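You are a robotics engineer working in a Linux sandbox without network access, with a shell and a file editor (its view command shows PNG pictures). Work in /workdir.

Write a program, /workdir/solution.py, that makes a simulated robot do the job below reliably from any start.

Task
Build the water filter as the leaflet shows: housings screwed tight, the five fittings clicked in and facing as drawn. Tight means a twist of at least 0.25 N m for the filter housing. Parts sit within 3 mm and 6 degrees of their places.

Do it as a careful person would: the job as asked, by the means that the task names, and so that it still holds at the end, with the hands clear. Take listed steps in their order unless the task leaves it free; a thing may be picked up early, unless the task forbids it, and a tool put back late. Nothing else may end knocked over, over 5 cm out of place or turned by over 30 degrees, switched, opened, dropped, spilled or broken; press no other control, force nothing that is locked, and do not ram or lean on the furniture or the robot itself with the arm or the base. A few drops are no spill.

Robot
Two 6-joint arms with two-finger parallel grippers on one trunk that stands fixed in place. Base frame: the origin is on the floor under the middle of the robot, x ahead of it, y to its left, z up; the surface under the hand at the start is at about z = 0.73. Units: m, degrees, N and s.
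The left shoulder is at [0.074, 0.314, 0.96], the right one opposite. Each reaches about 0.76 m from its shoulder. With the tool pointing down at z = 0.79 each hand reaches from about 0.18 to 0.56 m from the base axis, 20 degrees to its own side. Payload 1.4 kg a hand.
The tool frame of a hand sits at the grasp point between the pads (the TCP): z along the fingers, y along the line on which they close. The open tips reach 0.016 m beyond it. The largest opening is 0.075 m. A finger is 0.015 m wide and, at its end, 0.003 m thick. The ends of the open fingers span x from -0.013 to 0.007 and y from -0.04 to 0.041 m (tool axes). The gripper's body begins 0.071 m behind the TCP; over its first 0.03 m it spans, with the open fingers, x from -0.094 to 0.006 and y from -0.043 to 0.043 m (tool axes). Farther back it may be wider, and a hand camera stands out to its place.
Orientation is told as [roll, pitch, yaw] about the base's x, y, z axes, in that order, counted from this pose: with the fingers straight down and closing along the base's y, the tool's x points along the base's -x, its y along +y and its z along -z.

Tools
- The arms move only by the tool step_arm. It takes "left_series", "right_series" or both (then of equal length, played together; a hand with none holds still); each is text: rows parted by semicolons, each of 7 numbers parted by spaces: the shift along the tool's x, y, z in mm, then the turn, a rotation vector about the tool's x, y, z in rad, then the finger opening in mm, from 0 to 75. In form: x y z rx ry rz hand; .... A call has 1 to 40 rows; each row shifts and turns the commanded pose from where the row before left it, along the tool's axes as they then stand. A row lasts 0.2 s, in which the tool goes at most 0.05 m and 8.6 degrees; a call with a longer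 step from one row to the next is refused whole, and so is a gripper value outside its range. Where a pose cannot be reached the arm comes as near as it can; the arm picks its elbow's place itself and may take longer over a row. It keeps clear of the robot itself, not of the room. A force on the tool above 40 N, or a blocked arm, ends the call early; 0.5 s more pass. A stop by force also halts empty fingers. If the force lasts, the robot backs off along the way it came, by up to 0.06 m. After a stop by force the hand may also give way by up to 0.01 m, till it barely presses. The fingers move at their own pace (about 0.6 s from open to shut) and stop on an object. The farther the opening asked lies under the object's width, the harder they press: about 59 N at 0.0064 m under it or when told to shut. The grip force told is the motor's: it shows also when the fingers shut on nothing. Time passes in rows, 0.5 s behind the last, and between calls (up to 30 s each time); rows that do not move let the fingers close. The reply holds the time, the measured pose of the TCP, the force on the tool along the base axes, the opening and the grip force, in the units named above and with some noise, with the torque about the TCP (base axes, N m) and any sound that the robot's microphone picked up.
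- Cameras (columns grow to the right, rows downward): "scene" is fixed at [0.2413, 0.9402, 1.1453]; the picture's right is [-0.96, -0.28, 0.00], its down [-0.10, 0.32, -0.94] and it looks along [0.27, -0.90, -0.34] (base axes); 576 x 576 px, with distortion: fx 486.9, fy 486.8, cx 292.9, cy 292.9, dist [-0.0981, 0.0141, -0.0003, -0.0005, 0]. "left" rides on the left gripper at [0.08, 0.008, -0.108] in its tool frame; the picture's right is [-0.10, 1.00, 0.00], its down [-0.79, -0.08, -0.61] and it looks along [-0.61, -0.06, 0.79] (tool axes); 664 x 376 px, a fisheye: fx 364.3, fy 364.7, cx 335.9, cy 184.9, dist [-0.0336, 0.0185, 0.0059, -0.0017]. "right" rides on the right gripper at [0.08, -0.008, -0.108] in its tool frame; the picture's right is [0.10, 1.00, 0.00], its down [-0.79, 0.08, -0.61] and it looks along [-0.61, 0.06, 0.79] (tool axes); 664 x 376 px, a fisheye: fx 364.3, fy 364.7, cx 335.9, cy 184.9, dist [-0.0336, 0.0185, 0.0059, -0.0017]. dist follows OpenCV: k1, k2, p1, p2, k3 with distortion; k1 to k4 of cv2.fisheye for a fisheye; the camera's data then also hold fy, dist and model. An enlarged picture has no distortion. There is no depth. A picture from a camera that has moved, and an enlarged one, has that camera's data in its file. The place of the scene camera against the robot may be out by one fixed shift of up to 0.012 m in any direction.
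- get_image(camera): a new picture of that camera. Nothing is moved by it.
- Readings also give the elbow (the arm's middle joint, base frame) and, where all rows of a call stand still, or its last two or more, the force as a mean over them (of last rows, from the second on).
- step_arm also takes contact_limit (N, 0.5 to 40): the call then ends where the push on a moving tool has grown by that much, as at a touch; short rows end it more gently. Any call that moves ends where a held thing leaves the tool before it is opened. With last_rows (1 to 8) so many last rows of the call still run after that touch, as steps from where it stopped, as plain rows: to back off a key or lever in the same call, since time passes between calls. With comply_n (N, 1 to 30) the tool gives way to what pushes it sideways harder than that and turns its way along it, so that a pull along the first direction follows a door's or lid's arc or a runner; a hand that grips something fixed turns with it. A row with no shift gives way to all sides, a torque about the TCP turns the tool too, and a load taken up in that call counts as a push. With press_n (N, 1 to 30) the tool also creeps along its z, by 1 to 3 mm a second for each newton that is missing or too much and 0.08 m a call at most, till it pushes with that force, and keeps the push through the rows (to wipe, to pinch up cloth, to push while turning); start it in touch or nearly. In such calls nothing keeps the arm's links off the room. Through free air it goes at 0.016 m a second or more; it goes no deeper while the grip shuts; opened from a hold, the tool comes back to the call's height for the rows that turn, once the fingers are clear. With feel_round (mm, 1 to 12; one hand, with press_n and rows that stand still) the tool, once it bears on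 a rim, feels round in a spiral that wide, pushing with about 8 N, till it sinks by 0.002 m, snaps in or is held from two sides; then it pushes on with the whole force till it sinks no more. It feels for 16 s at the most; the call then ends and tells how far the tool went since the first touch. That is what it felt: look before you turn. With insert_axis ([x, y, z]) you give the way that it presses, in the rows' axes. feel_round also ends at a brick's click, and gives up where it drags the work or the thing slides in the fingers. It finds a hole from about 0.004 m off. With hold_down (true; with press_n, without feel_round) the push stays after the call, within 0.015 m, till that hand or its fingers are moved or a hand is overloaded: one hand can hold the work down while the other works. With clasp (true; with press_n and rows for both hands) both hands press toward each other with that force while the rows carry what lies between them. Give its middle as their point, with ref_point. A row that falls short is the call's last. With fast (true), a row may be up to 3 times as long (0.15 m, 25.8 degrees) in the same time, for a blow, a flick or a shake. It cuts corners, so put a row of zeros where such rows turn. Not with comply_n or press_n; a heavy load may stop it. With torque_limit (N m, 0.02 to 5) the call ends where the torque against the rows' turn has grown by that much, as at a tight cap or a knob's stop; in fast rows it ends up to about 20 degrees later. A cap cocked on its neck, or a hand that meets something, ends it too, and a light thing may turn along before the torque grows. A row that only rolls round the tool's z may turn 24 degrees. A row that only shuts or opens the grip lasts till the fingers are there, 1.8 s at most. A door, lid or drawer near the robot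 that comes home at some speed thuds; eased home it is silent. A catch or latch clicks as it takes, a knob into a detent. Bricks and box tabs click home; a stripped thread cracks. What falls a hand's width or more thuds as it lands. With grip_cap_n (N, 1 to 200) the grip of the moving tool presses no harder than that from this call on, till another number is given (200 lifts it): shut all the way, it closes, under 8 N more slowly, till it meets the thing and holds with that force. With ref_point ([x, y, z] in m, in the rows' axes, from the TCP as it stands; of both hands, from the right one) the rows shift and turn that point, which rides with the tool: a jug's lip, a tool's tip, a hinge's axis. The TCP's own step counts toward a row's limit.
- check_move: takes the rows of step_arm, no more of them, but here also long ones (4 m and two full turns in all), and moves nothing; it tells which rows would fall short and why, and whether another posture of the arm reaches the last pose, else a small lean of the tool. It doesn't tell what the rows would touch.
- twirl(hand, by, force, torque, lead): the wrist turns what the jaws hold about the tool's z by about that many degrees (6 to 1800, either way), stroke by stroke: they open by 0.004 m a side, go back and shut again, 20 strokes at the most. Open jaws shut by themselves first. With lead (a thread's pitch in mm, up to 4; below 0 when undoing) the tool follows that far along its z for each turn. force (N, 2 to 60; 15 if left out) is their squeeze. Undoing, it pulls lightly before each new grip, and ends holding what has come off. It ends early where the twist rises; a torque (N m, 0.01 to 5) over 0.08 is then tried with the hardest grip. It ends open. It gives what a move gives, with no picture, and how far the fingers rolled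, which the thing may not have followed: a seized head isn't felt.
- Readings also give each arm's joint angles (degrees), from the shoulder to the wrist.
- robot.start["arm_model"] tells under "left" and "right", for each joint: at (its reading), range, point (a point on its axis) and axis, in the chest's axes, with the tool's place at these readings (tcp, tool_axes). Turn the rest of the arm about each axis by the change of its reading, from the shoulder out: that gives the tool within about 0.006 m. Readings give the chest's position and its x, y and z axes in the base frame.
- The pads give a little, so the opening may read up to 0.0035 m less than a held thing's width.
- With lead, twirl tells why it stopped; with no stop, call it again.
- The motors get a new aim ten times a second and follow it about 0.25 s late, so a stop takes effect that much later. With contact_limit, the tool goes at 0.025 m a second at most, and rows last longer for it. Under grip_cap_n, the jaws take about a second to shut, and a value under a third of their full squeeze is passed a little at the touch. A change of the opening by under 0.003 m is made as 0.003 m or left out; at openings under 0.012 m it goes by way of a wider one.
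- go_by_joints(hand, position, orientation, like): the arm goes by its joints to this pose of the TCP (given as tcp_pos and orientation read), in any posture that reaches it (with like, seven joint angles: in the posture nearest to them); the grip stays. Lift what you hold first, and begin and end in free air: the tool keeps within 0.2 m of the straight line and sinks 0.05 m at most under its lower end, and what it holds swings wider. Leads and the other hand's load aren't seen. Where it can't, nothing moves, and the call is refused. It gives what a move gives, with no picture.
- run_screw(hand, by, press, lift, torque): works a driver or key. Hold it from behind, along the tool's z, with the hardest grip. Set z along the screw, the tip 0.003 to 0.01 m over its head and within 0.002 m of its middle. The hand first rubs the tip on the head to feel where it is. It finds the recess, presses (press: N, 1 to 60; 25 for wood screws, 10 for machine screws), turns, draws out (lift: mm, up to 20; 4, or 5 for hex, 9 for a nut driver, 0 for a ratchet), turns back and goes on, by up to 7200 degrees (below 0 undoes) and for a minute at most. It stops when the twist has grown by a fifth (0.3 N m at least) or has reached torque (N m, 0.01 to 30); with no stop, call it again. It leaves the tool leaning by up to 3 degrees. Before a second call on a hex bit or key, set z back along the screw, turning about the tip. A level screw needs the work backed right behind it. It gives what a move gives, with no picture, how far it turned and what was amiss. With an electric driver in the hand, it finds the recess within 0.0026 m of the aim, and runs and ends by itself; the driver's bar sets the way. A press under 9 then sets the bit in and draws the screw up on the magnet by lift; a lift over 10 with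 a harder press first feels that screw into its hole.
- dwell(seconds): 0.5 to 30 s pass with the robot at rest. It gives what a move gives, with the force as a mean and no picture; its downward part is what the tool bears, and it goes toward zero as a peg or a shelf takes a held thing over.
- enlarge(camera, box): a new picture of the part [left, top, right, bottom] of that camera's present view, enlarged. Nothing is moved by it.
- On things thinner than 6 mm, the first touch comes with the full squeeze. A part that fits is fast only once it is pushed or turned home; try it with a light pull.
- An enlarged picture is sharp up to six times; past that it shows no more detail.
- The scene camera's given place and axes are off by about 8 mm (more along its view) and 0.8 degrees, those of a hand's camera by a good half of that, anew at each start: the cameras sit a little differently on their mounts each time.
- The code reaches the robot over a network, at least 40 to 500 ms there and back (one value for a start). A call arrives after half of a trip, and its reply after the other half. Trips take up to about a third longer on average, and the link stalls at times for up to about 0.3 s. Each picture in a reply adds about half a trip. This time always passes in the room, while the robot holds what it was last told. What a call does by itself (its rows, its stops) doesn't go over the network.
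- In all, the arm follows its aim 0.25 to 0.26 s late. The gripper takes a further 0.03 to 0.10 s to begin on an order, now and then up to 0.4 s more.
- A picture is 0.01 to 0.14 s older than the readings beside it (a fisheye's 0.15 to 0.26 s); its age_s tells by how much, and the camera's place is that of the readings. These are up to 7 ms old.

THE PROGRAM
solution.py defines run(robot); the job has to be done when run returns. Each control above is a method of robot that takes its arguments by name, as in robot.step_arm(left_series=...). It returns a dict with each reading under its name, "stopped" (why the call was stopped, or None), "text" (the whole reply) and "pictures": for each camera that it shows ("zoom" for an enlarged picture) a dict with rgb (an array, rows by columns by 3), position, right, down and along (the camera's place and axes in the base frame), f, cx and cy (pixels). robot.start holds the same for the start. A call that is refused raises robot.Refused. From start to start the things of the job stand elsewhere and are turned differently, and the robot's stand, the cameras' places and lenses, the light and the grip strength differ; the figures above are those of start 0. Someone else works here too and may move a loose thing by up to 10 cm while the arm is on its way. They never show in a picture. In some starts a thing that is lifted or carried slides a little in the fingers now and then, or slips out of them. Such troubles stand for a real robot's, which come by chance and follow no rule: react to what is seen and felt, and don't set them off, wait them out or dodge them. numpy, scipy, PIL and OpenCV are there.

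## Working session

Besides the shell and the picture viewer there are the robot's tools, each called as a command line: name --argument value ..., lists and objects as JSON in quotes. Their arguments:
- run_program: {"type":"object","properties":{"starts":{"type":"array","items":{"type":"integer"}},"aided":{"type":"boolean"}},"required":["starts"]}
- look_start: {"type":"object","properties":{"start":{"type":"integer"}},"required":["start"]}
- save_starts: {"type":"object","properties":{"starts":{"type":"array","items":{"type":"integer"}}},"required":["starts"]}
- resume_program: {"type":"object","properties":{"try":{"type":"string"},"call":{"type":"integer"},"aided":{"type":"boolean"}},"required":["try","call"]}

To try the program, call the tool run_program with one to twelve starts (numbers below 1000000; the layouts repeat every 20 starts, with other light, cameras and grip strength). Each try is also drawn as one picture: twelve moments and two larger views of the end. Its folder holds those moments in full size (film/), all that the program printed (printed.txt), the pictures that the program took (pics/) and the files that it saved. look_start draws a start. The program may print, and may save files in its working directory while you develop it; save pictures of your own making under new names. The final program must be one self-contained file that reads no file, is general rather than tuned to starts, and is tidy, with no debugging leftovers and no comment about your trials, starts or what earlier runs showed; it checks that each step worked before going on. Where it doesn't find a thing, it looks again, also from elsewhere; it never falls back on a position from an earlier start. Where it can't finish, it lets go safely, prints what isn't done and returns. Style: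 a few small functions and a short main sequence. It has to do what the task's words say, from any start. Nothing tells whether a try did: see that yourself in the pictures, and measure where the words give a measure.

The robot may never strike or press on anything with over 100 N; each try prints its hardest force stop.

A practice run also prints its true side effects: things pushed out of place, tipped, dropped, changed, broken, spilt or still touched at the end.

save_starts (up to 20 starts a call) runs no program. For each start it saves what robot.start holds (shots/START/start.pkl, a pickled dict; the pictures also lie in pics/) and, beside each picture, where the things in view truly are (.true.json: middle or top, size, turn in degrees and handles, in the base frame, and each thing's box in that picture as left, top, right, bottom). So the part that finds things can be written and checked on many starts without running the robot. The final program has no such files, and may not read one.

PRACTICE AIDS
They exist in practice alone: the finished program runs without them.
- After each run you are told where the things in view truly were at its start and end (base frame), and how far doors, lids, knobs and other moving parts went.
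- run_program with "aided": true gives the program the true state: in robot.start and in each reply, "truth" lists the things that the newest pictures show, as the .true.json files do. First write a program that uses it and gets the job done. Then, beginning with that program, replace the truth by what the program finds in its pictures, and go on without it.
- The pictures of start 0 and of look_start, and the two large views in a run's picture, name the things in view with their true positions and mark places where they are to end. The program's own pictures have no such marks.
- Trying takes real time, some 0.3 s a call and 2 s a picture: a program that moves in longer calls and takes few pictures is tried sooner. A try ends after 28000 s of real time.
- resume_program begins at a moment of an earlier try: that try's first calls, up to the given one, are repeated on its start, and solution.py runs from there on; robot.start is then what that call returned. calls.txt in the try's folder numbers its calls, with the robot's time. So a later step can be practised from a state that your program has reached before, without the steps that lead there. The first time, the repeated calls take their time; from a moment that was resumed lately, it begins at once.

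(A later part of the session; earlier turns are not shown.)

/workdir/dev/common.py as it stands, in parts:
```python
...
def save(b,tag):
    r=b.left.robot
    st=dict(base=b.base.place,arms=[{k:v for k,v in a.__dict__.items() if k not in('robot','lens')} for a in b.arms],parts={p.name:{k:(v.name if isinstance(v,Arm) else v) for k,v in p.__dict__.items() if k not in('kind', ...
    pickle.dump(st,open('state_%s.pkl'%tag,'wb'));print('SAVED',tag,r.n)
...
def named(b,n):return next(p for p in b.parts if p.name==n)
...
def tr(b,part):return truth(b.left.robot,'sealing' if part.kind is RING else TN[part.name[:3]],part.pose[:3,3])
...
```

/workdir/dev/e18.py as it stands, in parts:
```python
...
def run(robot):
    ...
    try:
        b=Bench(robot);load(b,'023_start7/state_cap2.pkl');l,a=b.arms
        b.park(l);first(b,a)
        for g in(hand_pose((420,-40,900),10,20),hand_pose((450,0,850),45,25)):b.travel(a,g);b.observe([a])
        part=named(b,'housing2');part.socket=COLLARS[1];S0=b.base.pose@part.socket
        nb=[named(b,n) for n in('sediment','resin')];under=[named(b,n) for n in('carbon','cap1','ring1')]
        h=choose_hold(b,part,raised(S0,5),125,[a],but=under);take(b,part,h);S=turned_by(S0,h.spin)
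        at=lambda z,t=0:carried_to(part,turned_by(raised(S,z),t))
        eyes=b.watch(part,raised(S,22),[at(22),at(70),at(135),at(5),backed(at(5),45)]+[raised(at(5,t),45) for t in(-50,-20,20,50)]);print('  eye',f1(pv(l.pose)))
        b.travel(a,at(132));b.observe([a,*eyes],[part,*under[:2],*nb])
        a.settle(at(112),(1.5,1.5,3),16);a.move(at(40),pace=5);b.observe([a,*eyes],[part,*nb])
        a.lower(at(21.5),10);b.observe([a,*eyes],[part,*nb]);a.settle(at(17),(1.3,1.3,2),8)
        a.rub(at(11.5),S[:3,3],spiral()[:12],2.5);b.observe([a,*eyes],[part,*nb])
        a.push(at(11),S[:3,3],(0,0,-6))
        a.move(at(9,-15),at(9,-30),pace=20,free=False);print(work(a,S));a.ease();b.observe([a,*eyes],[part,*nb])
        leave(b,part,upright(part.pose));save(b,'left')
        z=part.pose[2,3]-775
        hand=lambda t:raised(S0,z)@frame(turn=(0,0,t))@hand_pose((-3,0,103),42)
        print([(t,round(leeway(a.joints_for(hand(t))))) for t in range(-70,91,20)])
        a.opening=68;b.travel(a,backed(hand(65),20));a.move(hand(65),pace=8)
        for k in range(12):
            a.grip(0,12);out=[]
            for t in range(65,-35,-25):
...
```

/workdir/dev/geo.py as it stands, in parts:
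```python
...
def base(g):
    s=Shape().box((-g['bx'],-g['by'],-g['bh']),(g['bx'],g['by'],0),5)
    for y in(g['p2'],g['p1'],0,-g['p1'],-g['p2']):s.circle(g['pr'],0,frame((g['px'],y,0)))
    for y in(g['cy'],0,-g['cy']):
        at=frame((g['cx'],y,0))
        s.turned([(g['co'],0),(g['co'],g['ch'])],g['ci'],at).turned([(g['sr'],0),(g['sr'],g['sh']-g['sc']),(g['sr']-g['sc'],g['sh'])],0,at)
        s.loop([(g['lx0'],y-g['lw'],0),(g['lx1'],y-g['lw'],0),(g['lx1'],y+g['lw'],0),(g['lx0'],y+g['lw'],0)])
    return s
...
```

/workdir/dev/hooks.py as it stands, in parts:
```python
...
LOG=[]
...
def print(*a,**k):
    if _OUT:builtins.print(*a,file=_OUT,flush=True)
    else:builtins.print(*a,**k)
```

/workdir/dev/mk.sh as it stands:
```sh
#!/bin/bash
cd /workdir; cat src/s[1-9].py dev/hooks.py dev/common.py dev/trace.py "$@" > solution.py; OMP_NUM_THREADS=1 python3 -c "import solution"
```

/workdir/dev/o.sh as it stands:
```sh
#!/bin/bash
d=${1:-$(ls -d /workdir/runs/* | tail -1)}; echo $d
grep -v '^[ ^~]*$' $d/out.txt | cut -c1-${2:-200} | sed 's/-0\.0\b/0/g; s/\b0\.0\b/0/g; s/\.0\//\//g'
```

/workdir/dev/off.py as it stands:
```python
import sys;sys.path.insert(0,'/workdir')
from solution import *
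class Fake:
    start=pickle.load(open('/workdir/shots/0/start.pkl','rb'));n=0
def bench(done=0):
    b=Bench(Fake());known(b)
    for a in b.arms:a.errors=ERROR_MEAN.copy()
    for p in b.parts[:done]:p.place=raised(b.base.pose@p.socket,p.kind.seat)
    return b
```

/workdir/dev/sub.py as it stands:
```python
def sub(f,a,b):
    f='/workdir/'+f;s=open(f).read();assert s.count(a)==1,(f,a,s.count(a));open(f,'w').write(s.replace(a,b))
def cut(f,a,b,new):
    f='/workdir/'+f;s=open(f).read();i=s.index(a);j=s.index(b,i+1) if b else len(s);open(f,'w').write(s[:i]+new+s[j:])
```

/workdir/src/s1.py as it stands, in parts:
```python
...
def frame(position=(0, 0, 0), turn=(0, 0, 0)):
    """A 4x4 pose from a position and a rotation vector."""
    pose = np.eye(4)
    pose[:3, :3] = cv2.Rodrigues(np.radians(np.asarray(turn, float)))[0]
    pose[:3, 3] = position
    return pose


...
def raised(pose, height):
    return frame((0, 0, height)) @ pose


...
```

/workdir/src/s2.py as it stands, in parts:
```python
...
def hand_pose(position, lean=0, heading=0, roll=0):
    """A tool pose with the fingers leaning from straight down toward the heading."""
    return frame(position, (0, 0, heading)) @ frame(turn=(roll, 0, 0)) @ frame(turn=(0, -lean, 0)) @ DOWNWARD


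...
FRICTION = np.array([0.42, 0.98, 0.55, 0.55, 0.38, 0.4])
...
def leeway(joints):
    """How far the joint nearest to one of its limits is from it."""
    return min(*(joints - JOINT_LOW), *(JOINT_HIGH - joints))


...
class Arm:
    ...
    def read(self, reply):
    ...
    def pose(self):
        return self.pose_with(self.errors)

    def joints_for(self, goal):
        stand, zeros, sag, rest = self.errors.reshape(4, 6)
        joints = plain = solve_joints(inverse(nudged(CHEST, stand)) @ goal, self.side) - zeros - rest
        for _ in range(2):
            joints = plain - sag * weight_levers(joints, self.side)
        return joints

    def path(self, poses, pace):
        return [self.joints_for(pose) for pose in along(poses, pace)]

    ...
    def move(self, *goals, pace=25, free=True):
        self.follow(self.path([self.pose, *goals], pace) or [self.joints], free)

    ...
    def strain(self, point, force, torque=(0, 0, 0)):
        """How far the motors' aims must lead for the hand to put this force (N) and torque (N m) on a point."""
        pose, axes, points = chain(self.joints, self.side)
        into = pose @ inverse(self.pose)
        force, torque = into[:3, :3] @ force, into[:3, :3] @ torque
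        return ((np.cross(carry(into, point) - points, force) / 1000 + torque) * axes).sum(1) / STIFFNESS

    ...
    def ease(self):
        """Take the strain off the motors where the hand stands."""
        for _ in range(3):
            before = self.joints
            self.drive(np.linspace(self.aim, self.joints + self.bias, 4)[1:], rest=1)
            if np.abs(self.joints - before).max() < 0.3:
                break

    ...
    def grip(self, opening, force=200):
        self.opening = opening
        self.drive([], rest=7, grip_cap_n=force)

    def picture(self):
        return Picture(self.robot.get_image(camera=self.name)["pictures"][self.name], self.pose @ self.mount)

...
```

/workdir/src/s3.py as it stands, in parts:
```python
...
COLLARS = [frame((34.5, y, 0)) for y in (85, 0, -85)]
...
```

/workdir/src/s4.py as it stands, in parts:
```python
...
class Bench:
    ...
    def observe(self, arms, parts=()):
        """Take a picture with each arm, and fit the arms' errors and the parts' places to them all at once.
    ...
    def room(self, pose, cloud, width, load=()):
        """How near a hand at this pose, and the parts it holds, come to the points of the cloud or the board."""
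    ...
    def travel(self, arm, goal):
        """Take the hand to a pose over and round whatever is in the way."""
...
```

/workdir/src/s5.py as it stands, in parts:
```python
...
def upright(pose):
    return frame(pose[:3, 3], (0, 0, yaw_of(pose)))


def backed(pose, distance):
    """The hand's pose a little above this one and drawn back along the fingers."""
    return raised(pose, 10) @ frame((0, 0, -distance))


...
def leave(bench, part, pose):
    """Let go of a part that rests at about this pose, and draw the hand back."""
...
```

```bash
cd /workdir; dev/o.sh "" 200
```

```text
/workdir/runs/034_start7
mount 0.87 [ 1.89  0.08  1.6   0.28  0.34 -0.11]
first 0.88
 227 run b0.98 [0.4 -2.3 0.5] w75.1
 229 run b0.89 [1.3 0.2 0.6] w75.1
HOLD housing2 right lean 55 head 10 spin 0 mark -6.1
 231 seize b0.82 [-0.9 2.9 -0.7] housing2 0.81 d[0.2 1.1 0] at[595.2 -323.9 745.0 -0.2 0.2 0] T595,-325,811/-90/0 w75.1
 239 take b0.70 [0.4 -0.8 0.4] housing2 1.00 d[0.5 0.1 0.6] at[585.9 -324.6 774.1 -0.3 2.3 -0.1] T587,-325,841/-90/2 w54.1
  eye [301.7 442.1 978.9 -15.1 169.7 0.9]
 241 run b0.00 [-0.3 0.8 0.6] housing2 0.96 d[-0.1 -0.1 -0.4] at[559.6 53.0 906.7 -0.4 0.3 0.3] T558,53,974/-89/0 0.00 0.25 0.00 0.00 w54.1
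 250 run b0.88 [-0.5 0.7 -0.1] housing2 0.93 d[-0.1 0.2 0.2] at[567.2 55.4 816.4 0.1 -0.2 -0.2] T566,54,882/-87/1 0.95 0.84 w54.1
 252 run b0.87 [0.6 -1.0 0.2] housing2 0.93 d[-0.2 -0.1 -0.1] at[567.7 53.8 796.8 -0.1 -0.2 0] T566,53,863/-86/0 0.94 0.90 w54.1
    rub 256 [0.8 0.5 0.8 0.2 -0.3 0.1]
 257 run b0.88 [0.3 0 -0.1] housing2 0.90 d[0.2 -0.1 -0.5] at[567.9 55.4 787.3 -0.1 0.2 0.1] T567,55,853/-86/0 0.92 0.94 w54.1
    push 259 -6 [1.9 -0.4 1.3 -0.1 -0.1 -0.1] 
    ~ 260 run off [1.8 -0.2 3.8 -0.3 -0.6 0.1] F [-6.2, -8.7, -0.8]
(np.float64(5.789577281714228), np.float64(4.862116974686545))
 264 run b0.86 [0 0.4 -1.2] housing2 0.84 d[0.8 -0.2 -0.7] at[568.4 55.0 786.8 -0.2 0.2 -28.8] T567,55,853/-115/0 0.90 1.00 w54.1
 268 leave b0.90 [0 -0.5 -0.5] housing2 0.76 d[0 0.1 0.1] at[568.4 55.2 786.9 0 0.8 -28.8] T567,55,853/-115/0 w68.0
SAVED left 268
[(-70, -20), (-50, -16), (-30, -16), (-10, -16), (10, 13), (30, 22), (50, 20), (70, 1), (90, -16)]
    ~ 272 run off [0.1 0.2 9.1 0.2 -1.1 0.6] F [5.8, 4.3, 2.0]
    ~ 273 run off [0.2 0.4 8.7 -0.3 -1.0 0.9] F [-6.7, -6.9, 0.5]
    ~ 274 run off [-1.7 -1.1 8.4 1.3 -3.0 0.8] F [-5.8, -6.0, 0]
    ~ 275 run off [-11.4 -2.1 8.2 10.9 -10.3 0.5] F [4.1, -0.8, 0.1]
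stroke 0 0.13/0.32 lag0.6 M0.13 1.83/1.01 lag0.9 M0.11 82.96/4.73 lag0.8 M0.16 136.19/11.50 lag0.5 M0.19 w57.8
 281 run b0.89 [1.0 0.2 2.4] housing2 0.79 d[-0.4 -0.4 -1.1] at[568.0 54.7 785.8 0.9 0.5 -28.9] T567,55,853/168/0 w51.7
    ~ 283 run off [-0.2 0.1 0.6 -0.1 -0.7 0.5] F [6.3, 4.3, -0.7]
    ~ 284 run off [-0.2 0 0.3 -0.4 -0.4 0.7] F [-5.6, -5.5, -0.5]
    ~ 285 run off [-1.2 -2.6 -0.9 0.8 -2.7 1.0] F [1.7, 1.0, -0.3]
    ~ 286 run off [-16.9 -1.5 0.5 9.9 -9.1 1.6] F [7.5, 4.2, 0.6]
stroke 1 0.14/0.33 lag0.5 M0.08 2.07/1.05 lag0.7 M0.12 80.40/4.17 lag1.0 M0.11 116.12/7.19 lag1.6 M0.13 w59.2
 292 run b0.87 [-0.2 0 0.5] housing2 0.81 d[-0.3 -0.4 -0.5] at[567.8 54.4 785.3 1.2 0.7 -28.9] T567,55,852/110/0 w51.7
    ~ 294 run off [0.5 0.1 6.0 0.1 -0.6 0.4] F [6.8, 3.3, 1.1]
    ~ 295 run off [0.8 -0.3 5.6 -0.1 -0.9 0.8] F [-6.9, -5.4, 0]
    ~ 296 run off [-1.0 -2.0 5.0 0.7 -3.0 1.2] F [-2.4, -5.1, -0.1]
    ~ 297 run off [-9.3 -2.9 2.2 10.2 -10.6 0.8] F [9.2, 6.5, 0.7]
stroke 2 0.33/0.37 lag0.4 M0.04 2.44/1.10 lag0.8 M0.08 82.38/4.93 lag1.2 M0.11 114.98/8.37 lag0.8 M0.2 w59.2
 303 run b0.88 [-0.2 0 0.3] housing2 0.74 d[-0.1 -0.1 -1.0] at[567.6 54.2 784.3 0.8 0.7 -28.9] T566,54,852/45/0 w51.7
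    ~ 305 run off [1.1 0.3 6.6 0 -0.4 0.8] F [0.5, -0.3, -0.3]
    ~ 306 run off [1.1 -0.5 6.6 -0.2 -0.6 0.6] F [-6.9, -7.2, 0.5]
    ~ 307 run off [-0.4 -2.3 5.5 1.2 -2.5 0.9] F [1.2, -1.0, 0.9]
    ~ 308 run off [-11.3 -4.8 3.8 10.3 -10.4 0.4] F [5.8, 2.2, -1.8]
stroke 3 0.74/0.40 lag0.8 M0.11 1.39/1.18 lag0.6 M0.1 81.04/5.79 lag0.9 M0.08 113.01/7.25 lag0.4 M0.17 w59.2
 314 run b0.90 [-0.1 0 0.2] housing2 0.71 d[-0.1 0 -1.2] at[567.5 54.2 783.1 0.5 0.3 -28.9] T566,54,851/-16/0 w51.7
    ~ 316 run off [-2.5 -2.6 -7.7 -1.0 1.1 0.5] F [3.7, 2.1, 0]
    ~ 317 run off [-3.5 -1.9 -7.8 -0.8 1.4 0.7] F [-6.3, -6.2, 0.3]
    ~ 318 run off [-5.7 -2.2 -8.3 0.4 -1.0 1.7] F [-2.3, -3.1, -0.4]
    ~ 319 run off [-20.8 2.2 -9.1 9.7 -8.5 1.8] F [4.3, 3.5, -0.2]
stroke 4 0.65/0.41 lag0.5 M0.07 0.97/1.22 lag0.7 M0.07 79.99/5.00 lag1.7 M0.14 116.10/7.81 lag1.8 M0.21 w60.9
 325 run b0.68 [0 -0.1 -0.1] housing2 0.79 d[-0.4 -0.4 -0.4] at[567.1 53.8 782.7 0.8 -0.1 -28.9] T565,55,851/-66/0 w51.7
    ~ 327 run off [-1.0 0.3 0.9 -0.2 0.6 0.8] F [6.4, 4.7, -0.5]
    ~ 328 run off [-1.4 -0.2 0.3 -0.2 0.5 0.5] F [-7.2, -6.7, -0.8]
    ~ 329 run off [-3.6 -2.0 -1.1 0.7 -2.1 1.2] F [-2.4, -3.7, -0.4]
    ~ 330 run off [-16.0 -3.3 -0.5 9.9 -9.5 0.7] F [2.7, -0.7, 0.2]
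stroke 5 0.91/0.43 lag0.8 M0.13 0.93/1.30 lag0.5 M0.08 81.96/5.35 lag1.2 M0.11 114.40/7.97 lag0.7 M0.08 w59.8
 336 run b0.64 [0 -0.1 -0.1] housing2 0.92 d[-0.3 -0.2 -1.0] at[566.8 53.6 781.7 0.3 -0.6 -29.0] T564,55,851/-127/0 w51.7
    ~ 338 run off [-0.1 1.4 2.2 0.3 -0.1 0.7] F [6.9, 4.0, 1.2]
    ~ 339 run off [0.3 0.4 2.4 0 0 0.7] F [-4.3, -4.7, 1.3]
    ~ 340 run off [-2.0 -2.3 0.8 0.8 -2.4 0.9] F [-6.0, -7.2, -0.8]
    ~ 341 run off [-15.2 -4.0 1.9 9.3 -9.7 0.8] F [6.8, 2.9, 0.3]
stroke 6 0.50/0.40 lag0.7 M0.13 1.05/1.23 lag0.7 M0.12 81.82/5.23 lag0.9 M0.13 117.60/9.16 lag0.8 M0.09 w59.8
 347 run b0.63 [0 0 0] housing2 0.82 d[-0.3 -0.2 -0.3] at[566.5 53.4 781.3 -0.1 -0.8 -29.0] T564,54,850/168/0 w51.7
    ~ 349 run off [-1.3 0.3 2.1 -0.1 0.2 0.7] F [4.9, 3.3, 1.2]
    ~ 350 run off [-1.6 0.1 1.9 -0.2 0.3 0.6] F [-5.1, -5.7, -0.8]
    ~ 351 run off [-4.2 -2.6 1.1 0.8 -2.2 1.4] F [-3.2, -3.4, 0]
    ~ 352 run off [-15.4 -2.2 -2.5 9.8 -9.6 1.2] F [5.9, 3.1, 0.3]
stroke 7 0.62/0.41 lag0.7 M0.06 0.95/1.31 lag0.6 M0.12 81.93/4.64 lag1.4 M0.14 114.22/7.43 lag1.2 M0.14 w60.2
 358 run b0.61 [-0.1 0 0] housing2 0.83 d[-0.2 -0.1 -0.5] at[566.3 53.3 780.8 -0.2 -1.0 -29.0] T563,55,850/101/0 w51.7
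    ~ 360 run off [-3.5 0.9 -2.8 -0.1 0.7 0.6] F [6.5, 4.4, 0.3]
    ~ 361 run off [-3.0 0.1 -2.9 -0.1 1.1 0.6] F [-7.2, -6.9, 0.2]
    ~ 362 run off [-6.1 -1.3 -3.6 0.7 -1.5 1.5] F [-0.6, -1.4, -0.5]
    ~ 363 run off [-19.7 -0.6 -2.0 9.4 -8.4 1.3] F [1.9, -0.2, -1.0]
stroke 8 0.41/0.39 lag0.6 M0.1 0.65/1.30 lag0.6 M0.1 82.28/5.12 lag1.5 M0.15 120.02/12.04 lag1.3 M0.14 w59.5
 369 run b0.59 [0 0 -0.1] housing2 0.85 d[-0.2 -0.1 -0.1] at[566.1 53.2 780.7 0.4 -0.5 -29.0] T562,55,849/38/0 w51.7
    ~ 371 run off [-2.5 1.1 0.3 0.3 -0.1 1.1] F [6.7, 4.1, 1.0]
    ~ 372 run off [-2.0 0.4 0.2 -0.3 0.6 0.5] F [-5.8, -6.5, 0.1]
    ~ 373 run off [-4.6 -2.2 -0.7 0.9 -1.7 1.1] F [1.1, 0, -0.3]
    ~ 374 run off [-17.1 -2.9 0.3 9.4 -9.1 1.0] F [9.9, 6.9, 0.7]
stroke 9 0.33/0.42 lag1.1 M0.12 0.63/1.38 lag0.5 M0.1 81.89/5.34 lag1.1 M0.13 116.69/10.27 lag1.0 M0.1 w59.5
 380 run b0.58 [-0.1 0 0] housing2 0.82 d[-0.3 -0.1 -0.7] at[565.8 53.1 780.0 0.8 -0.3 -28.9] T562,55,849/-32/0 w51.7
    ~ 382 run off [-2.8 1.2 5.6 0.2 0.4 0.6] F [5.3, 3.5, 2.6]
    ~ 383 run off [-2.4 0.1 5.2 0 0.4 1.0] F [-8.5, -7.8, 0]
    ~ 384 run off [-6.4 -1.1 3.9 0.6 -2.3 1.3] F [-2.0, -3.3, 0.9]
    ~ 385 run off [-14.3 -2.1 -0.6 9.6 -9.8 0.8] F [9.7, 6.5, 0.8]
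stroke 10 0.51/0.40 lag0.6 M0.12 1.38/1.30 lag1.0 M0.1 85.48/5.08 lag1.3 M0.09 115.63/9.19 lag0.8 M0.11 w59.8
 391 run b0.60 [-0.1 0 0] housing2 0.88 d[-0.2 -0.1 -0.7] at[565.6 53.0 779.3 1.1 0.1 -28.9] T562,54,848/-105/0 w51.7
    ~ 393 run off [-4.1 -0.3 -4.1 -0.4 0.8 1.0] F [5.7, 4.8, 0.4]
    ~ 394 run off [-3.9 -0.8 -4.0 -0.4 1.2 0.6] F [-7.0, -6.5, 0]
    ~ 395 run off [-6.3 -2.2 -4.6 0.5 -1.3 1.4] F [-0.7, -0.7, -0.5]
    ~ 396 run off [-17.4 -3.2 -3.6 8.9 -9.0 0.9] F [1.3, -3.5, -0.3]
stroke 11 0.46/0.41 lag1.0 M0.09 1.27/1.35 lag0.6 M0.13 82.31/5.29 lag1.4 M0.12 116.41/10.48 lag0.9 M0.11 w60.2
 402 run b0.61 [0 0 0] housing2 0.92 d[-0.2 -0.2 -0.3] at[565.4 52.8 779.0 1.1 0.3 -28.9] T561,54,848/-167/0 w51.7
```

```bash
cd /workdir && cat > /tmp/t.py <<'E'
import sys;sys.path.insert(0,'/workdir/dev')
from off import *
b=bench(9)
H=[named(b,'housing%d'%i) for i in range(3)]
for done,col,arm in(([],1,b.right),([],1,b.left),([1],2,b.right),([1,2],0,b.left)):
    for i in range(3):H[i].place=raised(b.base.pose@COLLARS[i],5) if i in done+[col] else frame((595,-240,745))
    S=b.base.pose@COLLARS[col]
    cloud=b.cloud([p for p in b.parts if np.linalg.norm(p.pose[:2,3]-S[:2,3])<5])
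    for z in(100,110):
      for lean in(45,55,65,75):
        out=[]
        for t in range(-110,111,10):
            P=raised(S,z+8)@frame(turn=(0,0,t))@hand_pose((-3,0,0),lean)
            lw=leeway(arm.joints_for(P));r=b.room(P,cloud,66)
            out.append('  .' if lw<5 else ' x ' if r<6 else '%3d'%lw)
        print(col,arm.name[0],z,lean,''.join(out))
print('           ',''.join('%3d'%(t/10) for t in range(-110,111,10)))
E
OMP_NUM_THREADS=1 python3 /tmp/t.py
```

```text
1 r 100 45   .  .  .  .  .  .  .  .  .  .  . 11 21 27 29 29 27 21 11  .  .  .  .
1 r 100 55   .  .  .  .  .  .  .  .  .  . 20 32 40 45 47 47 45 40 33 20  .  .  .
1 r 100 65   .  .  .  .  .  .  .  .  . 17 35 46 53 58 60 60 58 53 46 36 17  .  .
1 r 100 75   .  .  .  .  .  .  .  .  . 24 34 45 55 50 48 x  50 54 44 33 24  .  .
1 r 110 45   .  .  .  .  .  .  .  .  .  .  .  8 19 25 28 28 25 19  9  .  .  .  .
1 r 110 55   .  .  .  .  .  .  .  .  .  . 18 31 39 44 46 46 44 39 31 18  .  .  .
1 r 110 65   .  .  .  .  .  .  .  .  . 15 34 46 53 57 59 59 57 53 46 35 16  .  .
1 r 110 75   .  .  .  .  .  .  .  .  . 24 34 45 56 52 50 50 52 56 44 33 24  .  .
1 l 100 45   .  .  . 23 35 43 49 52 54 53 51 48 42 33 20  .  .  .  .  .  .  .  .
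1 l 100 55   .  . 16 36 46 54 62 66 67 67 65 61 53 45 33 11  .  .  .  .  .  .  .
1 l 100 65   .  . 25 31 39 49 59 62 60 60 62 58 47 38 30 22  .  .  .  .  .  .  .
1 l 100 75   .  . 16 23 33 44 45 x  40 40 42 47 42 32 22 x   .  .  .  .  .  .  .
1 l 110 45   .  .  . 21 33 42 47 51 52 52 50 46 40 32 18  .  .  .  .  .  .  .  .
1 l 110 55   .  . 14 34 46 54 61 65 66 66 64 60 53 45 32  9  .  .  .  .  .  .  .
1 l 110 65   .  . 25 31 39 49 59 64 62 62 64 58 47 38 30 20  .  .  .  .  .  .  .
1 l 110 75   .  . 16 23 33 44 47 43 42 42 44 49 42 32 22 15  .  .  .  .  .  .  .
2 r 100 45   .  .  .  .  .  .  .  . x  25 35 42 46 49 49 48 45 40 32 19  .  .  .
2 r 100 55   .  .  .  .  .  .  .  . x  x  49 56 61 63 64 62 x  x  x  34 14  .  .
2 r 100 65   .  .  .  .  .  .  .  . x  x  45 56 65 62 61 62 x  x  x  33 26  .  .
2 r 100 75   .  .  .  .  .  .  . x  x  x  40 50 45 42 41 43 x  x  x  25 17  .  .
2 r 110 45   .  .  .  .  .  .  .  .  . 23 34 41 45 48 48 47 44 38 30 17  .  .  .
2 r 110 55   .  .  .  .  .  .  .  . 21 38 48 55 60 62 63 62 x  x  x  33 12  .  .
2 r 110 65   .  .  .  .  .  .  .  . x  36 45 56 67 64 63 64 x  x  x  33 25  .  .
2 r 110 75   .  .  .  .  .  .  . x  x  x  40 51 46 44 43 44 x  x  x  25 17  .  .
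0 l 100 45   .  .  9 28 41 50 56 60 63 64 64 62 58 53 x  35 20  .  .  .  .  .  .
0 l 100 55   .  . 15 35 40 47 55 65 68 67 67 70 60 x  x  x  x   .  .  .  .  .  .
0 l 100 65   .  . 18 25 32 40 50 61 58 56 57 59 55 x  x  x  x   .  .  .  .  .  .
0 l 100 75   .  . 12 16 24 34 45 41 37 36 36 39 44 x  x  x  x   .  .  .  .  .  .
0 l 110 45   .  .  6 26 39 48 55 59 62 63 63 61 57 52 44 33 18  .  .  .  .  .  .
0 l 110 55   .  . 12 35 40 47 55 64 69 68 68 70 60 51 44 x  25  .  .  .  .  .  .
0 l 110 65   .  . 17 25 32 40 50 61 59 58 58 60 55 45 x  x  x   .  .  .  .  .  .
0 l 110 75   .  . 12 16 24 34 45 43 39 38 38 41 46 x  x  x  x   .  .  .  .  .  .
            -11-10 -9 -8 -7 -6 -5 -4 -3 -2 -1  0  1  2  3  4  5  6  7  8  9 10 11
```

View /workdir/runs/034_start7/film.png

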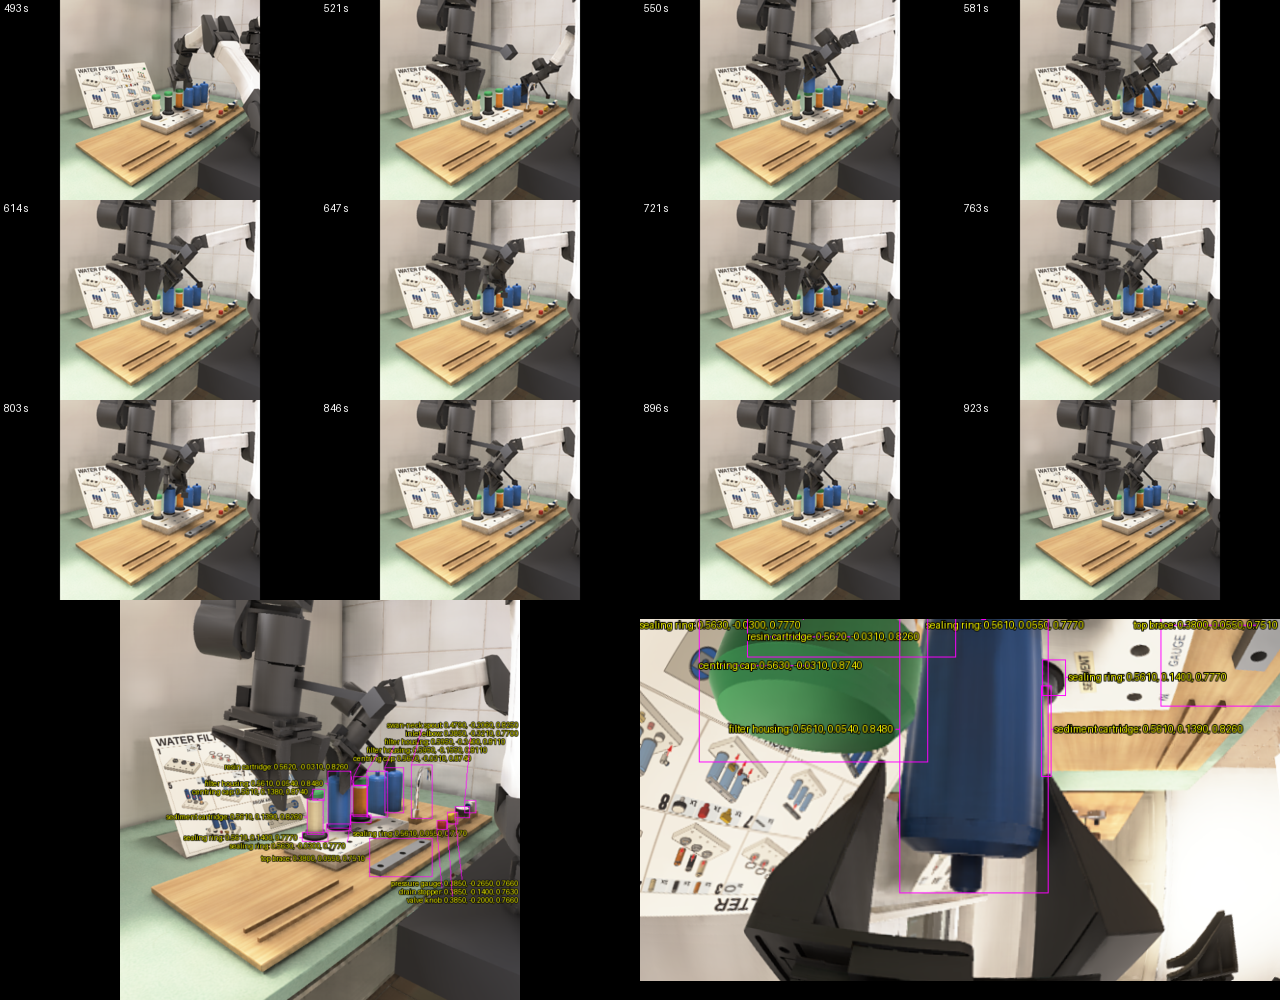

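```bash
cd /workdir && python3 - <<'E'
s=open('dev/e18.py').read()
i=s.index('def run');j=s.index('        a.move(at(9,-15)')
head='''def twist(a,point,ways):
    A=np.array([a.strain(point,w[:3],w[3:]) for w in np.eye(6)]).T
    P=np.diag([3,3,5,.2,.2,1.])**2;R=np.diag(.3*FRICTION)**2
    return P@A.T@np.linalg.solve(A@P@A.T+R,a.lead-ways*a.friction)
'''
body=s[i:j].replace("+[raised(at(5,t),45) for t in(-50,-20,20,50)]","")
tail='''        leave(b,part,upright(part.pose));r,a=a,l
        b.travel(r,hand_pose((400,-130,880),35,40));save(b,'left')
        z=12
        hand=lambda t:raised(b.base.pose@part.socket,z)@frame(turn=(0,0,t))@hand_pose((-3,0,103),48)
        a.opening=68;b.travel(a,backed(hand(0),45));b.observe([a,r],[part,*nb]);a.move(hand(0),pace=8);a.move(*[hand(u) for u in (10,20,30)],pace=45)
        tight=False
        for k in range(16):
            a.grip(0,15);out=[]
            for t in range(30,-70,-25 if k>6 else -100):
                us=np.linspace(t,t-25,4)[1:] if k>6 else np.linspace(30,-70,14)[1:]
                a.move(*[raised(hand(u),-2) for u in us],pace=45,free=False)
                ways=np.sign(a.joints_for(hand(us[-1]))-a.joints_for(hand(us[-1]+3)));w=twist(a,hand(0)[:3,3],ways)
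                out.append('%s M%s'%(np.round(w,2),a.reply['left_moment'][2]))
                if w[5]<-.3:tight=True;break
            print('stroke',k,*out,'w%.1f'%a.width)
            if tight:break
            a.ease();a.grip(66);a.move(*[hand(u) for u in np.linspace(-70,30,13)[1:]],pace=45)
            if k%2:b.observe([r,a],[part,*nb]);z=part.pose[2,3]-775
        a.ease();a.grip(66);a.move(*[hand(u) for u in np.linspace(us[-1],10,13)[1:]],pace=45);b.observe([r,a],[part,*nb]);save(b,'tight')
        a.grip(0,25)
        for t in range(10,-50,-4):
            a.move(raised(hand(t-4),-2),pace=45,free=False)
            ways=np.sign(a.joints_for(hand(t-4))-a.joints_for(hand(t)));w=twist(a,hand(0)[:3,3],ways)
            r.picture();print('   t',t-4,w,a.reply['left_moment'],'w%.1f'%a.width,[tr(b,p) for p in(part,*nb)])
        a.ease();a.grip(66)
    except Exception:print(traceback.format_exc())
    pickle.dump(LOG,open('log.pkl','wb'))
'''
open('dev/e19.py','w').write(head+body+tail)
E
dev/mk.sh dev/e19.py
```

```text
(no output)
```

resume_program --try "023_start7" --call 219 --aided true

```text
start 7: the program ran to its end; ended at 658 s after 95 calls; force stops 0; side effects: none; picture: runs/035_start7/film.png
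truly, at the start (base frame, m): sealing ring middle [0.395, 0.267, 0.755], turned -90.0 degrees; sediment cartridge middle [0.595, 0.345, 0.796], turned -90.0 degrees; centring cap middle [0.495, 0.265, 0.752], turned -90.0 degrees; sealing ring middle [0.395, 0.345, 0.755], turned -90.0 degrees; carbon cartridge middle [0.595, 0.425, 0.796], turned -90.0 degrees; centring cap middle [0.495, 0.345, 0.752], turned -90.0 degrees; sealing ring middle [0.395, 0.423, 0.755], turned -90.0 degrees; resin cartridge middle [0.595, 0.265, 0.796], turned -90.0 degrees; centring cap middle [0.495, 0.425, 0.752], turned -90.0 degrees; top brace middle [0.38, 0.055, 0.751], turned -90.0 degrees; filter housing middle [0.595, -0.155, 0.811], turned -90.0 degrees; filter housing middle [0.595, -0.24, 0.811], turned -90.0 degrees; filter housing middle [0.595, -0.325, 0.811], turned -90.0 degrees; inlet elbow middle [0.385, -0.32, 0.77], turned -90.0 degrees; pressure gauge middle [0.385, -0.265, 0.766], turned -90.0 degrees; drain stopper middle [0.385, -0.14, 0.763], turned -90.0 degrees
truly, at the end (base frame, m): sealing ring middle [0.568, 0.141, 0.777], turned -111.0 degrees; sediment cartridge middle [0.567, 0.139, 0.826], turned -108.0 degrees; centring cap middle [0.568, 0.139, 0.874], turned -108.0 degrees; sealing ring middle [0.567, 0.056, 0.777], turned -119.0 degrees; sealing ring middle [0.567, -0.03, 0.777], turned -123.0 degrees; resin cartridge middle [0.567, -0.03, 0.826], turned -122.0 degrees; centring cap middle [0.567, -0.03, 0.874], turned -122.0 degrees; top brace middle [0.38, 0.055, 0.751], turned -90.0 degrees; filter housing middle [0.595, -0.155, 0.811], turned -90.0 degrees; filter housing middle [0.595, -0.24, 0.811], turned -90.0 degrees; filter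 housing middle [0.567, 0.055, 0.852], turned 116.0 degrees; inlet elbow middle [0.385, -0.32, 0.77], turned -90.0 degrees; pressure gauge middle [0.385, -0.265, 0.766], turned -90.0 degrees; drain stopper middle [0.385, -0.14, 0.763], turned -90.0 degrees; valve knob middle [0.385, -0.2, 0.766], turned -90.0 degrees; swan-neck spout middle [0.48, -0.206, 0.825], turned -90.0 degrees
```

```bash
cd /workdir; dev/o.sh "" 220 | grep -v '^    ~' | tail -n +10
```

```text
 244 run b0.92 [0.6 -0.3 0.4] [0.4 0.5 -0.1] housing2 1.00 d[0.8 0 -1.5] at[559.0 55.3 902.9 -0.3 0.1 0.6] T557,56,969/-85/0 0.95 0.72 0.96 0.99 w54.1
 253 run b0.94 [-2.0 0.8 0.1] [1.1 0.2 1.0] housing2 0.95 d[-0.3 0.1 -0.3] at[564.2 55.4 813.9 0.2 -0.7 0.1] T564,55,879/-85/0 0.78 0.95 w54.1
 256 run b0.93 [1.4 -2.0 -0.2] [0 0 0.1] housing2 0.95 d[-0.2 0 0] at[568.8 55.2 796.6 0.2 -0.2 0.1] T569,55,862/-85/1 0.92 0.93 w54.1
    rub 260 [0.5 -0.9 1.4 0 0 -0.3]
 262 run b0.88 [-0.6 1.1 -0.2] [0.1 0 0.1] housing2 0.87 d[-0.2 0.1 0.1] at[567.2 55.3 787.8 0.1 -0.7 -0.1] T567,55,853/-85/0 0.84 0.92 w54.1
    push 264 -6 [-0.6 0 1.6 0 -0.5 -0.3] 
 268 leave b0.89 [0.6 -1.1 0.3] housing2 0.85 d[0.1 0.3 -0.4] at[567.0 55.3 787.3 -0.3 0.8 -0.2] T567,55,853/-85/0 w68.0
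SAVED left 269
 272 run b0.93 [-0.5 -0.7 0.1] [-1.0 0.2 -0.5] housing2 0.82 d[-0.3 -0.2 0] at[566.7 55.1 787.2 -0.2 0.7 -0.7] T567,55,853/-85/0 0.94 0.95 w67.7
stroke 0 [ 1.34 -0.25  0.99  0.32  0.37 -0.38] M0.08 w54.1
 281 run b0.84 [-0.1 -0.1 -0.3] [-1.1 -2.9 0.3] housing2 0.88 d[0.7 0.2 0] at[567.4 55.3 787.2 -0.2 0.9 -0.8] T567,55,853/176/0 0.95 0.96 w68.0
SAVED tight 281
   t 6 [ 1.    0.42 -1.74 -0.08 -0.2  -0.24] [-0.08, -0.1, 0.08] w54.4 ['T567,55,853/172/0', 'T567,139,826/-108/0', 'T567,-30,826/-122/0']
   t 2 [ 0.98  0.43 -2.06 -0.11 -0.29 -0.28] [-0.06, 0.07, 0.08] w54.4 ['T567,55,853/168/0', 'T567,139,826/-108/0', 'T567,-30,826/-122/0']
   t -2 [ 0.71 -0.19 -1.16 -0.01 -0.11 -0.08] [0.09, 0.13, 0.15] w54.4 ['T567,55,853/164/0', 'T567,139,826/-108/0', 'T567,-30,826/-122/0']
   t -6 [ 0.65 -0.26 -0.75  0.01 -0.02 -0.06] [0.08, 0.08, 0.09] w54.4 ['T567,55,853/160/0', 'T567,139,826/-108/0', 'T567,-30,826/-122/0']
   t -10 [ 0.67 -0.05 -1.47 -0.07 -0.2  -0.15] [-0.11, -0.09, 0.06] w54.4 ['T567,55,853/156/0', 'T567,139,826/-108/0', 'T567,-30,826/-122/0']
   t -14 [ 0.7  -0.15 -1.65 -0.08 -0.23 -0.14] [0.02, -0.03, 0.12] w54.4 ['T567,55,853/152/0', 'T567,139,826/-108/0', 'T567,-30,826/-122/0']
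   t -18 [ 0.68 -0.19 -1.54 -0.07 -0.21 -0.11] [0.03, 0.02, 0.11] w54.4 ['T567,55,853/148/0', 'T567,139,826/-108/0', 'T567,-30,826/-122/0']
   t -22 [ 0.54 -0.53 -1.5  -0.04 -0.2  -0.02] [0.12, 0.1, 0.12] w54.4 ['T567,55,853/144/0', 'T567,139,826/-108/0', 'T567,-30,826/-122/0']
   t -26 [ 2.49 -0.95 -3.2  -0.05 -0.06 -0.14] [0.01, -0.12, 0.11] w54.4 ['T567,55,853/140/0', 'T567,139,826/-108/0', 'T567,-30,826/-122/0']
   t -30 [ 0.58 -0.36 -2.96 -0.22 -0.43 -0.03] [0.04, 0.18, 0.09] w54.4 ['T567,55,853/136/0', 'T567,139,826/-108/0', 'T567,-30,826/-122/0']
   t -34 [ 0.74 -0.39 -0.51  0.01 -0.02 -0.07] [-0.01, -0.14, 0.11] w54.4 ['T567,55,852/132/0', 'T567,139,826/-108/0', 'T567,-30,826/-122/0']
   t -38 [ 0.56 -0.12 -1.07 -0.12 -0.12 -0.09] [-0.05, -0.15, 0.11] w54.4 ['T567,55,852/128/0', 'T567,139,826/-108/0', 'T567,-30,826/-122/0']
   t -42 [ 0.51 -0.28 -0.38  0.02  0.01 -0.07] [0.06, 0.03, 0.11] w54.4 ['T567,55,852/124/0', 'T567,139,826/-108/0', 'T567,-30,826/-122/0']
   t -46 [ 0.7  -0.01 -0.54 -0.06  0.02 -0.16] [0.09, 0.18, 0.11] w54.4 ['T567,55,852/120/0', 'T567,139,826/-108/0', 'T567,-30,826/-122/0']
   t -50 [ 0.39 -0.38 -0.13  0.09  0.04 -0.04] [0, -0.22, 0.1] w54.4 ['T567,55,852/116/0', 'T567,139,826/-108/0', 'T567,-30,826/-122/0']
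```

```bash
cd /workdir && python3 - <<'E'
import sys;sys.path.insert(0,'dev')
from sub import *
sub('dev/e19.py',"out.append('%s M%s'%(np.round(w,2),a.reply['left_moment'][2]))","out.append('%.2f M%s'%(w[5],a.reply['left_moment'][2]))")
sub('dev/e19.py',"if w[5]<-.3:","if a.reply['left_moment'][2]>.25:")
sub('dev/e19.py',"w%.1f'%a.width,[tr(b,p) for p in(part,*nb)])","w%.1f'%a.width,[tr(b,p) for p in(part,*nb)])\n            if abs(float(tr(b,nb[0]).split(',')[0][1:])-567)>8:break")
E
dev/mk.sh dev/e19.py
```

```text
(no output)
```

resume_program --try "023_start7" --call 219 --aided true

```text
start 7: the program ran to its end; ended at 867 s after 174 calls; force stops 0; side effects: none; picture: runs/036_start7/film.png
truly, at the start (base frame, m): sealing ring middle [0.395, 0.267, 0.755], turned -90.0 degrees; sediment cartridge middle [0.595, 0.345, 0.796], turned -90.0 degrees; centring cap middle [0.495, 0.265, 0.752], turned -90.0 degrees; sealing ring middle [0.395, 0.345, 0.755], turned -90.0 degrees; carbon cartridge middle [0.595, 0.425, 0.796], turned -90.0 degrees; centring cap middle [0.495, 0.345, 0.752], turned -90.0 degrees; sealing ring middle [0.395, 0.423, 0.755], turned -90.0 degrees; resin cartridge middle [0.595, 0.265, 0.796], turned -90.0 degrees; centring cap middle [0.495, 0.425, 0.752], turned -90.0 degrees; top brace middle [0.38, 0.055, 0.751], turned -90.0 degrees; filter housing middle [0.595, -0.155, 0.811], turned -90.0 degrees; filter housing middle [0.595, -0.24, 0.811], turned -90.0 degrees; filter housing middle [0.595, -0.325, 0.811], turned -90.0 degrees; inlet elbow middle [0.385, -0.32, 0.77], turned -90.0 degrees; pressure gauge middle [0.385, -0.265, 0.766], turned -90.0 degrees; drain stopper middle [0.385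, -0.14, 0.763], turned -90.0 degrees
truly, at the end (base frame, m): sealing ring middle [0.567, 0.14, 0.777], turned -112.0 degrees; sediment cartridge middle [0.567, 0.139, 0.826], turned -109.0 degrees; centring cap middle [0.567, 0.139, 0.874], turned -109.0 degrees; sealing ring middle [0.566, 0.055, 0.777], turned -121.0 degrees; sealing ring middle [0.565, -0.03, 0.777], turned -124.0 degrees; resin cartridge middle [0.564, -0.03, 0.826], turned -123.0 degrees; centring cap middle [0.565, -0.03, 0.874], turned -123.0 degrees; top brace middle [0.38, 0.055, 0.751], turned -90.0 degrees; filter housing middle [0.595, -0.155, 0.811], turned -90.0 degrees; filter housing middle [0.595, -0.24, 0.811], turned -90.0 degrees; filter housing middle [0.566, 0.055, 0.846], turned -102.0 degrees; inlet elbow middle [0.385, -0.32, 0.77], turned -90.0 degrees; pressure gauge middle [0.385, -0.265, 0.766], turned -90.0 degrees; drain stopper middle [0.385, -0.14, 0.763], turned -90.0 degrees; valve knob middle [0.385, -0.2, 0.766], turned -90.0 degrees; swan-neck spout middle [0.48, -0.206, 0.825], turned -90.0 degrees
```

```bash
cd /workdir; dev/o.sh "" 220 | grep -v '^    ~' | tail -n +10
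```

```text
 243 run b0.92 [-0.2 0.6 0.5] [0.3 1.9 -0.3] housing2 0.98 d[0 0 -0.3] at[562.6 53.3 907.5 0 0.3 0.3] T560,53,974/-90/1 0.92 0.72 0.98 0.95 w54.4
 252 run b0.92 [-0.8 0.1 0.3] [0 0.1 0.2] housing2 0.95 d[-0.3 0 -1.1] at[565.3 54.6 816.7 0.3 -1.0 -0.2] T564,54,883/-90/1 0.93 0.95 w54.4
 255 run b0.89 [0.3 -0.8 -1.0] [0 0 0] housing2 0.95 d[-0.2 0 0] at[567.6 53.4 795.1 -0.1 0.1 -0.2] T568,54,861/-90/1 0.89 0.89 w54.4
    rub 259 [0.1 0.3 0.9 0.2 0.3 -0.1]
 261 run b0.92 [0.2 -0.2 0.1] [0 0 0.1] housing2 0.89 d[-0.3 0.1 0.4] at[567.6 55.2 787.6 0.2 -0.5 -0.1] T567,55,853/-90/0 0.92 0.96 w54.4
    push 263 -6 [0.7 -1.7 1.6 0.1 -0.4 -0.3] 
 267 leave b0.88 [0.5 -1.0 0.9] housing2 0.80 d[-0.3 1.3 0.1] at[567.7 54.6 787.8 -0.3 0.7 -0.3] T567,55,853/-90/0 w68.3
SAVED left 268
 271 run b0.93 [0.1 -1.1 0] [-0.2 -0.7 -0.3] housing2 0.80 d[-0.6 0.3 -0.6] at[567.2 54.9 787.2 -0.2 0.6 -0.3] T567,55,853/-90/0 0.96 0.95 w67.7
stroke 0 0.26 M0.07 w54.4
stroke 1 -0.04 M0.08 w54.4
 285 run b0.82 [-0.1 -0.1 -0.1] [-1.4 -2.6 -0.4] housing2 0.82 d[-0.3 0.5 -1.0] at[566.9 55.3 786.2 -0.7 0.8 -2.1] T567,55,852/70/0 0.95 0.94 w68.3
stroke 2 -0.18 M0.03 w54.1
stroke 3 0.00 M0.06 w54.7
 297 run b0.92 [-0.4 -0.8 -0.9] [-0.3 -1.3 -1.2] housing2 0.85 d[0.2 -0.2 -1.9] at[567.0 55.1 784.3 -0.7 0.9 -2.1] T567,55,851/-129/0 0.97 0.94 w68.3
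stroke 4 0.10 M0.09 w54.1
stroke 5 -0.12 M0.08 w54.7
 310 run b0.90 [-0.1 -0.1 -0.2] [0.2 0.2 -0.6] housing2 0.82 d[0.1 -0.3 -1.2] at[567.1 54.9 783.1 -0.7 0.8 -2.0] T567,55,849/32/0 0.97 0.94 w68.3
stroke 6 0.02 M0.09 w54.1
stroke 7 0.01 M0.09 -0.06 M0.08 -0.08 M0.07 -0.08 M0.09 w54.4
 327 run b0.89 [-0.1 -0.1 -0.1] [-1.4 -3.0 -0.5] housing2 0.82 d[0.1 0.4 -0.9] at[567.2 55.3 782.2 -0.9 1.0 -2.3] T567,55,848/-167/0 0.96 0.93 w68.3
stroke 8 -0.01 M0.14 -0.05 M0.11 0.02 M0.11 0.17 M0.08 w54.4
stroke 9 -0.17 M0.1 -0.12 M0.08 0.10 M0.09 -0.05 M0.08 w54.1
 345 run b0.90 [0 0 -0.2] [-1.3 -2.8 0] housing2 0.83 d[0.2 -0.3 -1.4] at[567.4 55.0 780.8 -0.5 0.6 -2.3] T567,55,847/-6/0 0.92 0.95 w68.3
stroke 10 -0.03 M0.12 -0.01 M0.1 0.11 M0.06 -0.17 M0.11 w54.1
stroke 11 -0.51 M0.31 w54.4
 361 run b0.90 [0 0 -0.1] [-0.1 -0.9 0] housing2 0.78 d[0.6 0.2 -0.5] at[568.0 55.2 780.3 -0.2 0.4 -2.3] T567,55,846/-97/0 0.93 0.97 w68.3
SAVED tight 361
   t 6 [ 0.59  1.17 -1.35 -0.13 -0.32 -0.61] [0.1, -0.05, 0.51] w54.1 ['T567,55,846/-98/0', 'T568,139,826/-108/0', 'T567,-30,826/-122/0']
   t 2 [ 1.14  1.63 -1.23 -0.14 -0.26 -0.83] [-0.02, -0.09, 0.72] w54.4 ['T567,55,846/-100/0', 'T568,139,826/-108/0', 'T567,-30,826/-122/0']
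   t -2 [ 0.76  1.1  -0.77 -0.1  -0.17 -0.59] [0.16, 0.07, 0.62] w54.4 ['T567,55,846/-100/0', 'T568,139,826/-108/0', 'T567,-30,826/-122/0']
   t -6 [-0.58  0.21  0.5   0.04 -0.   -0.18] [0.18, 0.11, 0.4] w54.1 ['T567,55,846/-100/0', 'T568,139,826/-108/0', 'T567,-30,826/-122/0']
   t -10 [-1.11  0.94  0.31 -0.09 -0.11 -0.31] [0.26, 0.06, 0.41] w53.7 ['T567,55,846/-100/0', 'T568,139,826/-108/0', 'T567,-30,826/-122/0']
   t -14 [-0.18  2.    0.12 -0.2  -0.05 -0.75] [0.16, -0.09, 0.78] w53.7 ['T567,55,846/-100/0', 'T568,139,826/-108/0', 'T567,-30,826/-122/0']
   t -18 [-0.85  2.21  0.54 -0.17 -0.06 -0.75] [0.1, 0.06, 0.72] w54.1 ['T567,55,846/-101/0', 'T568,139,826/-108/0', 'T567,-30,826/-122/0']
   t -22 [-1.88  2.53  0.97 -0.09 -0.09 -0.74] [0.02, -0.02, 0.67] w54.1 ['T567,55,846/-101/0', 'T568,139,826/-108/0', 'T567,-30,826/-122/0']
   t -26 [-2.82  1.94  1.24  0.03 -0.14 -0.37] [0.03, 0.01, 0.52] w54.1 ['T567,55,846/-101/0', 'T568,139,826/-108/0', 'T566,-30,826/-122/0']
   t -30 [-6.74  3.56  3.99 -0.11 -0.57 -0.21] [-0.12, -0.08, 0.31] w53.7 ['T566,55,846/-102/0', 'T567,139,826/-109/0', 'T565,-30,826/-122/0']
   t -34 [-5.58  3.34  4.8   0.04 -0.3  -0.28] [-0.11, -0.11, 0.38] w53.7 ['T566,55,846/-102/0', 'T567,139,826/-109/0', 'T565,-30,826/-122/0']
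   t -38 [-4.35  3.38  5.63  0.17 -0.01 -0.46] [-0.08, -0.09, 0.56] w53.7 ['T566,55,846/-102/0', 'T567,139,826/-109/0', 'T564,-30,826/-123/0']
   t -42 [-1.04  2.83  0.54 -0.16 -0.1  -0.71] [0.1, -0.01, 0.71] w53.7 ['T566,55,846/-102/0', 'T567,139,826/-109/0', 'T564,-30,826/-123/0']
   t -46 [-1.64  3.2   1.4  -0.07  0.   -0.64] [0.08, 0.03, 0.54] w53.7 ['T566,55,846/-102/0', 'T567,139,826/-109/0', 'T564,-30,826/-123/0']
   t -50 [-2.36  3.01  1.73  0.05 -0.05 -0.36] [-0.08, -0.02, 0.4] w53.0 ['T566,55,846/-102/0', 'T567,139,826/-109/0', 'T564,-30,826/-123/0']
```

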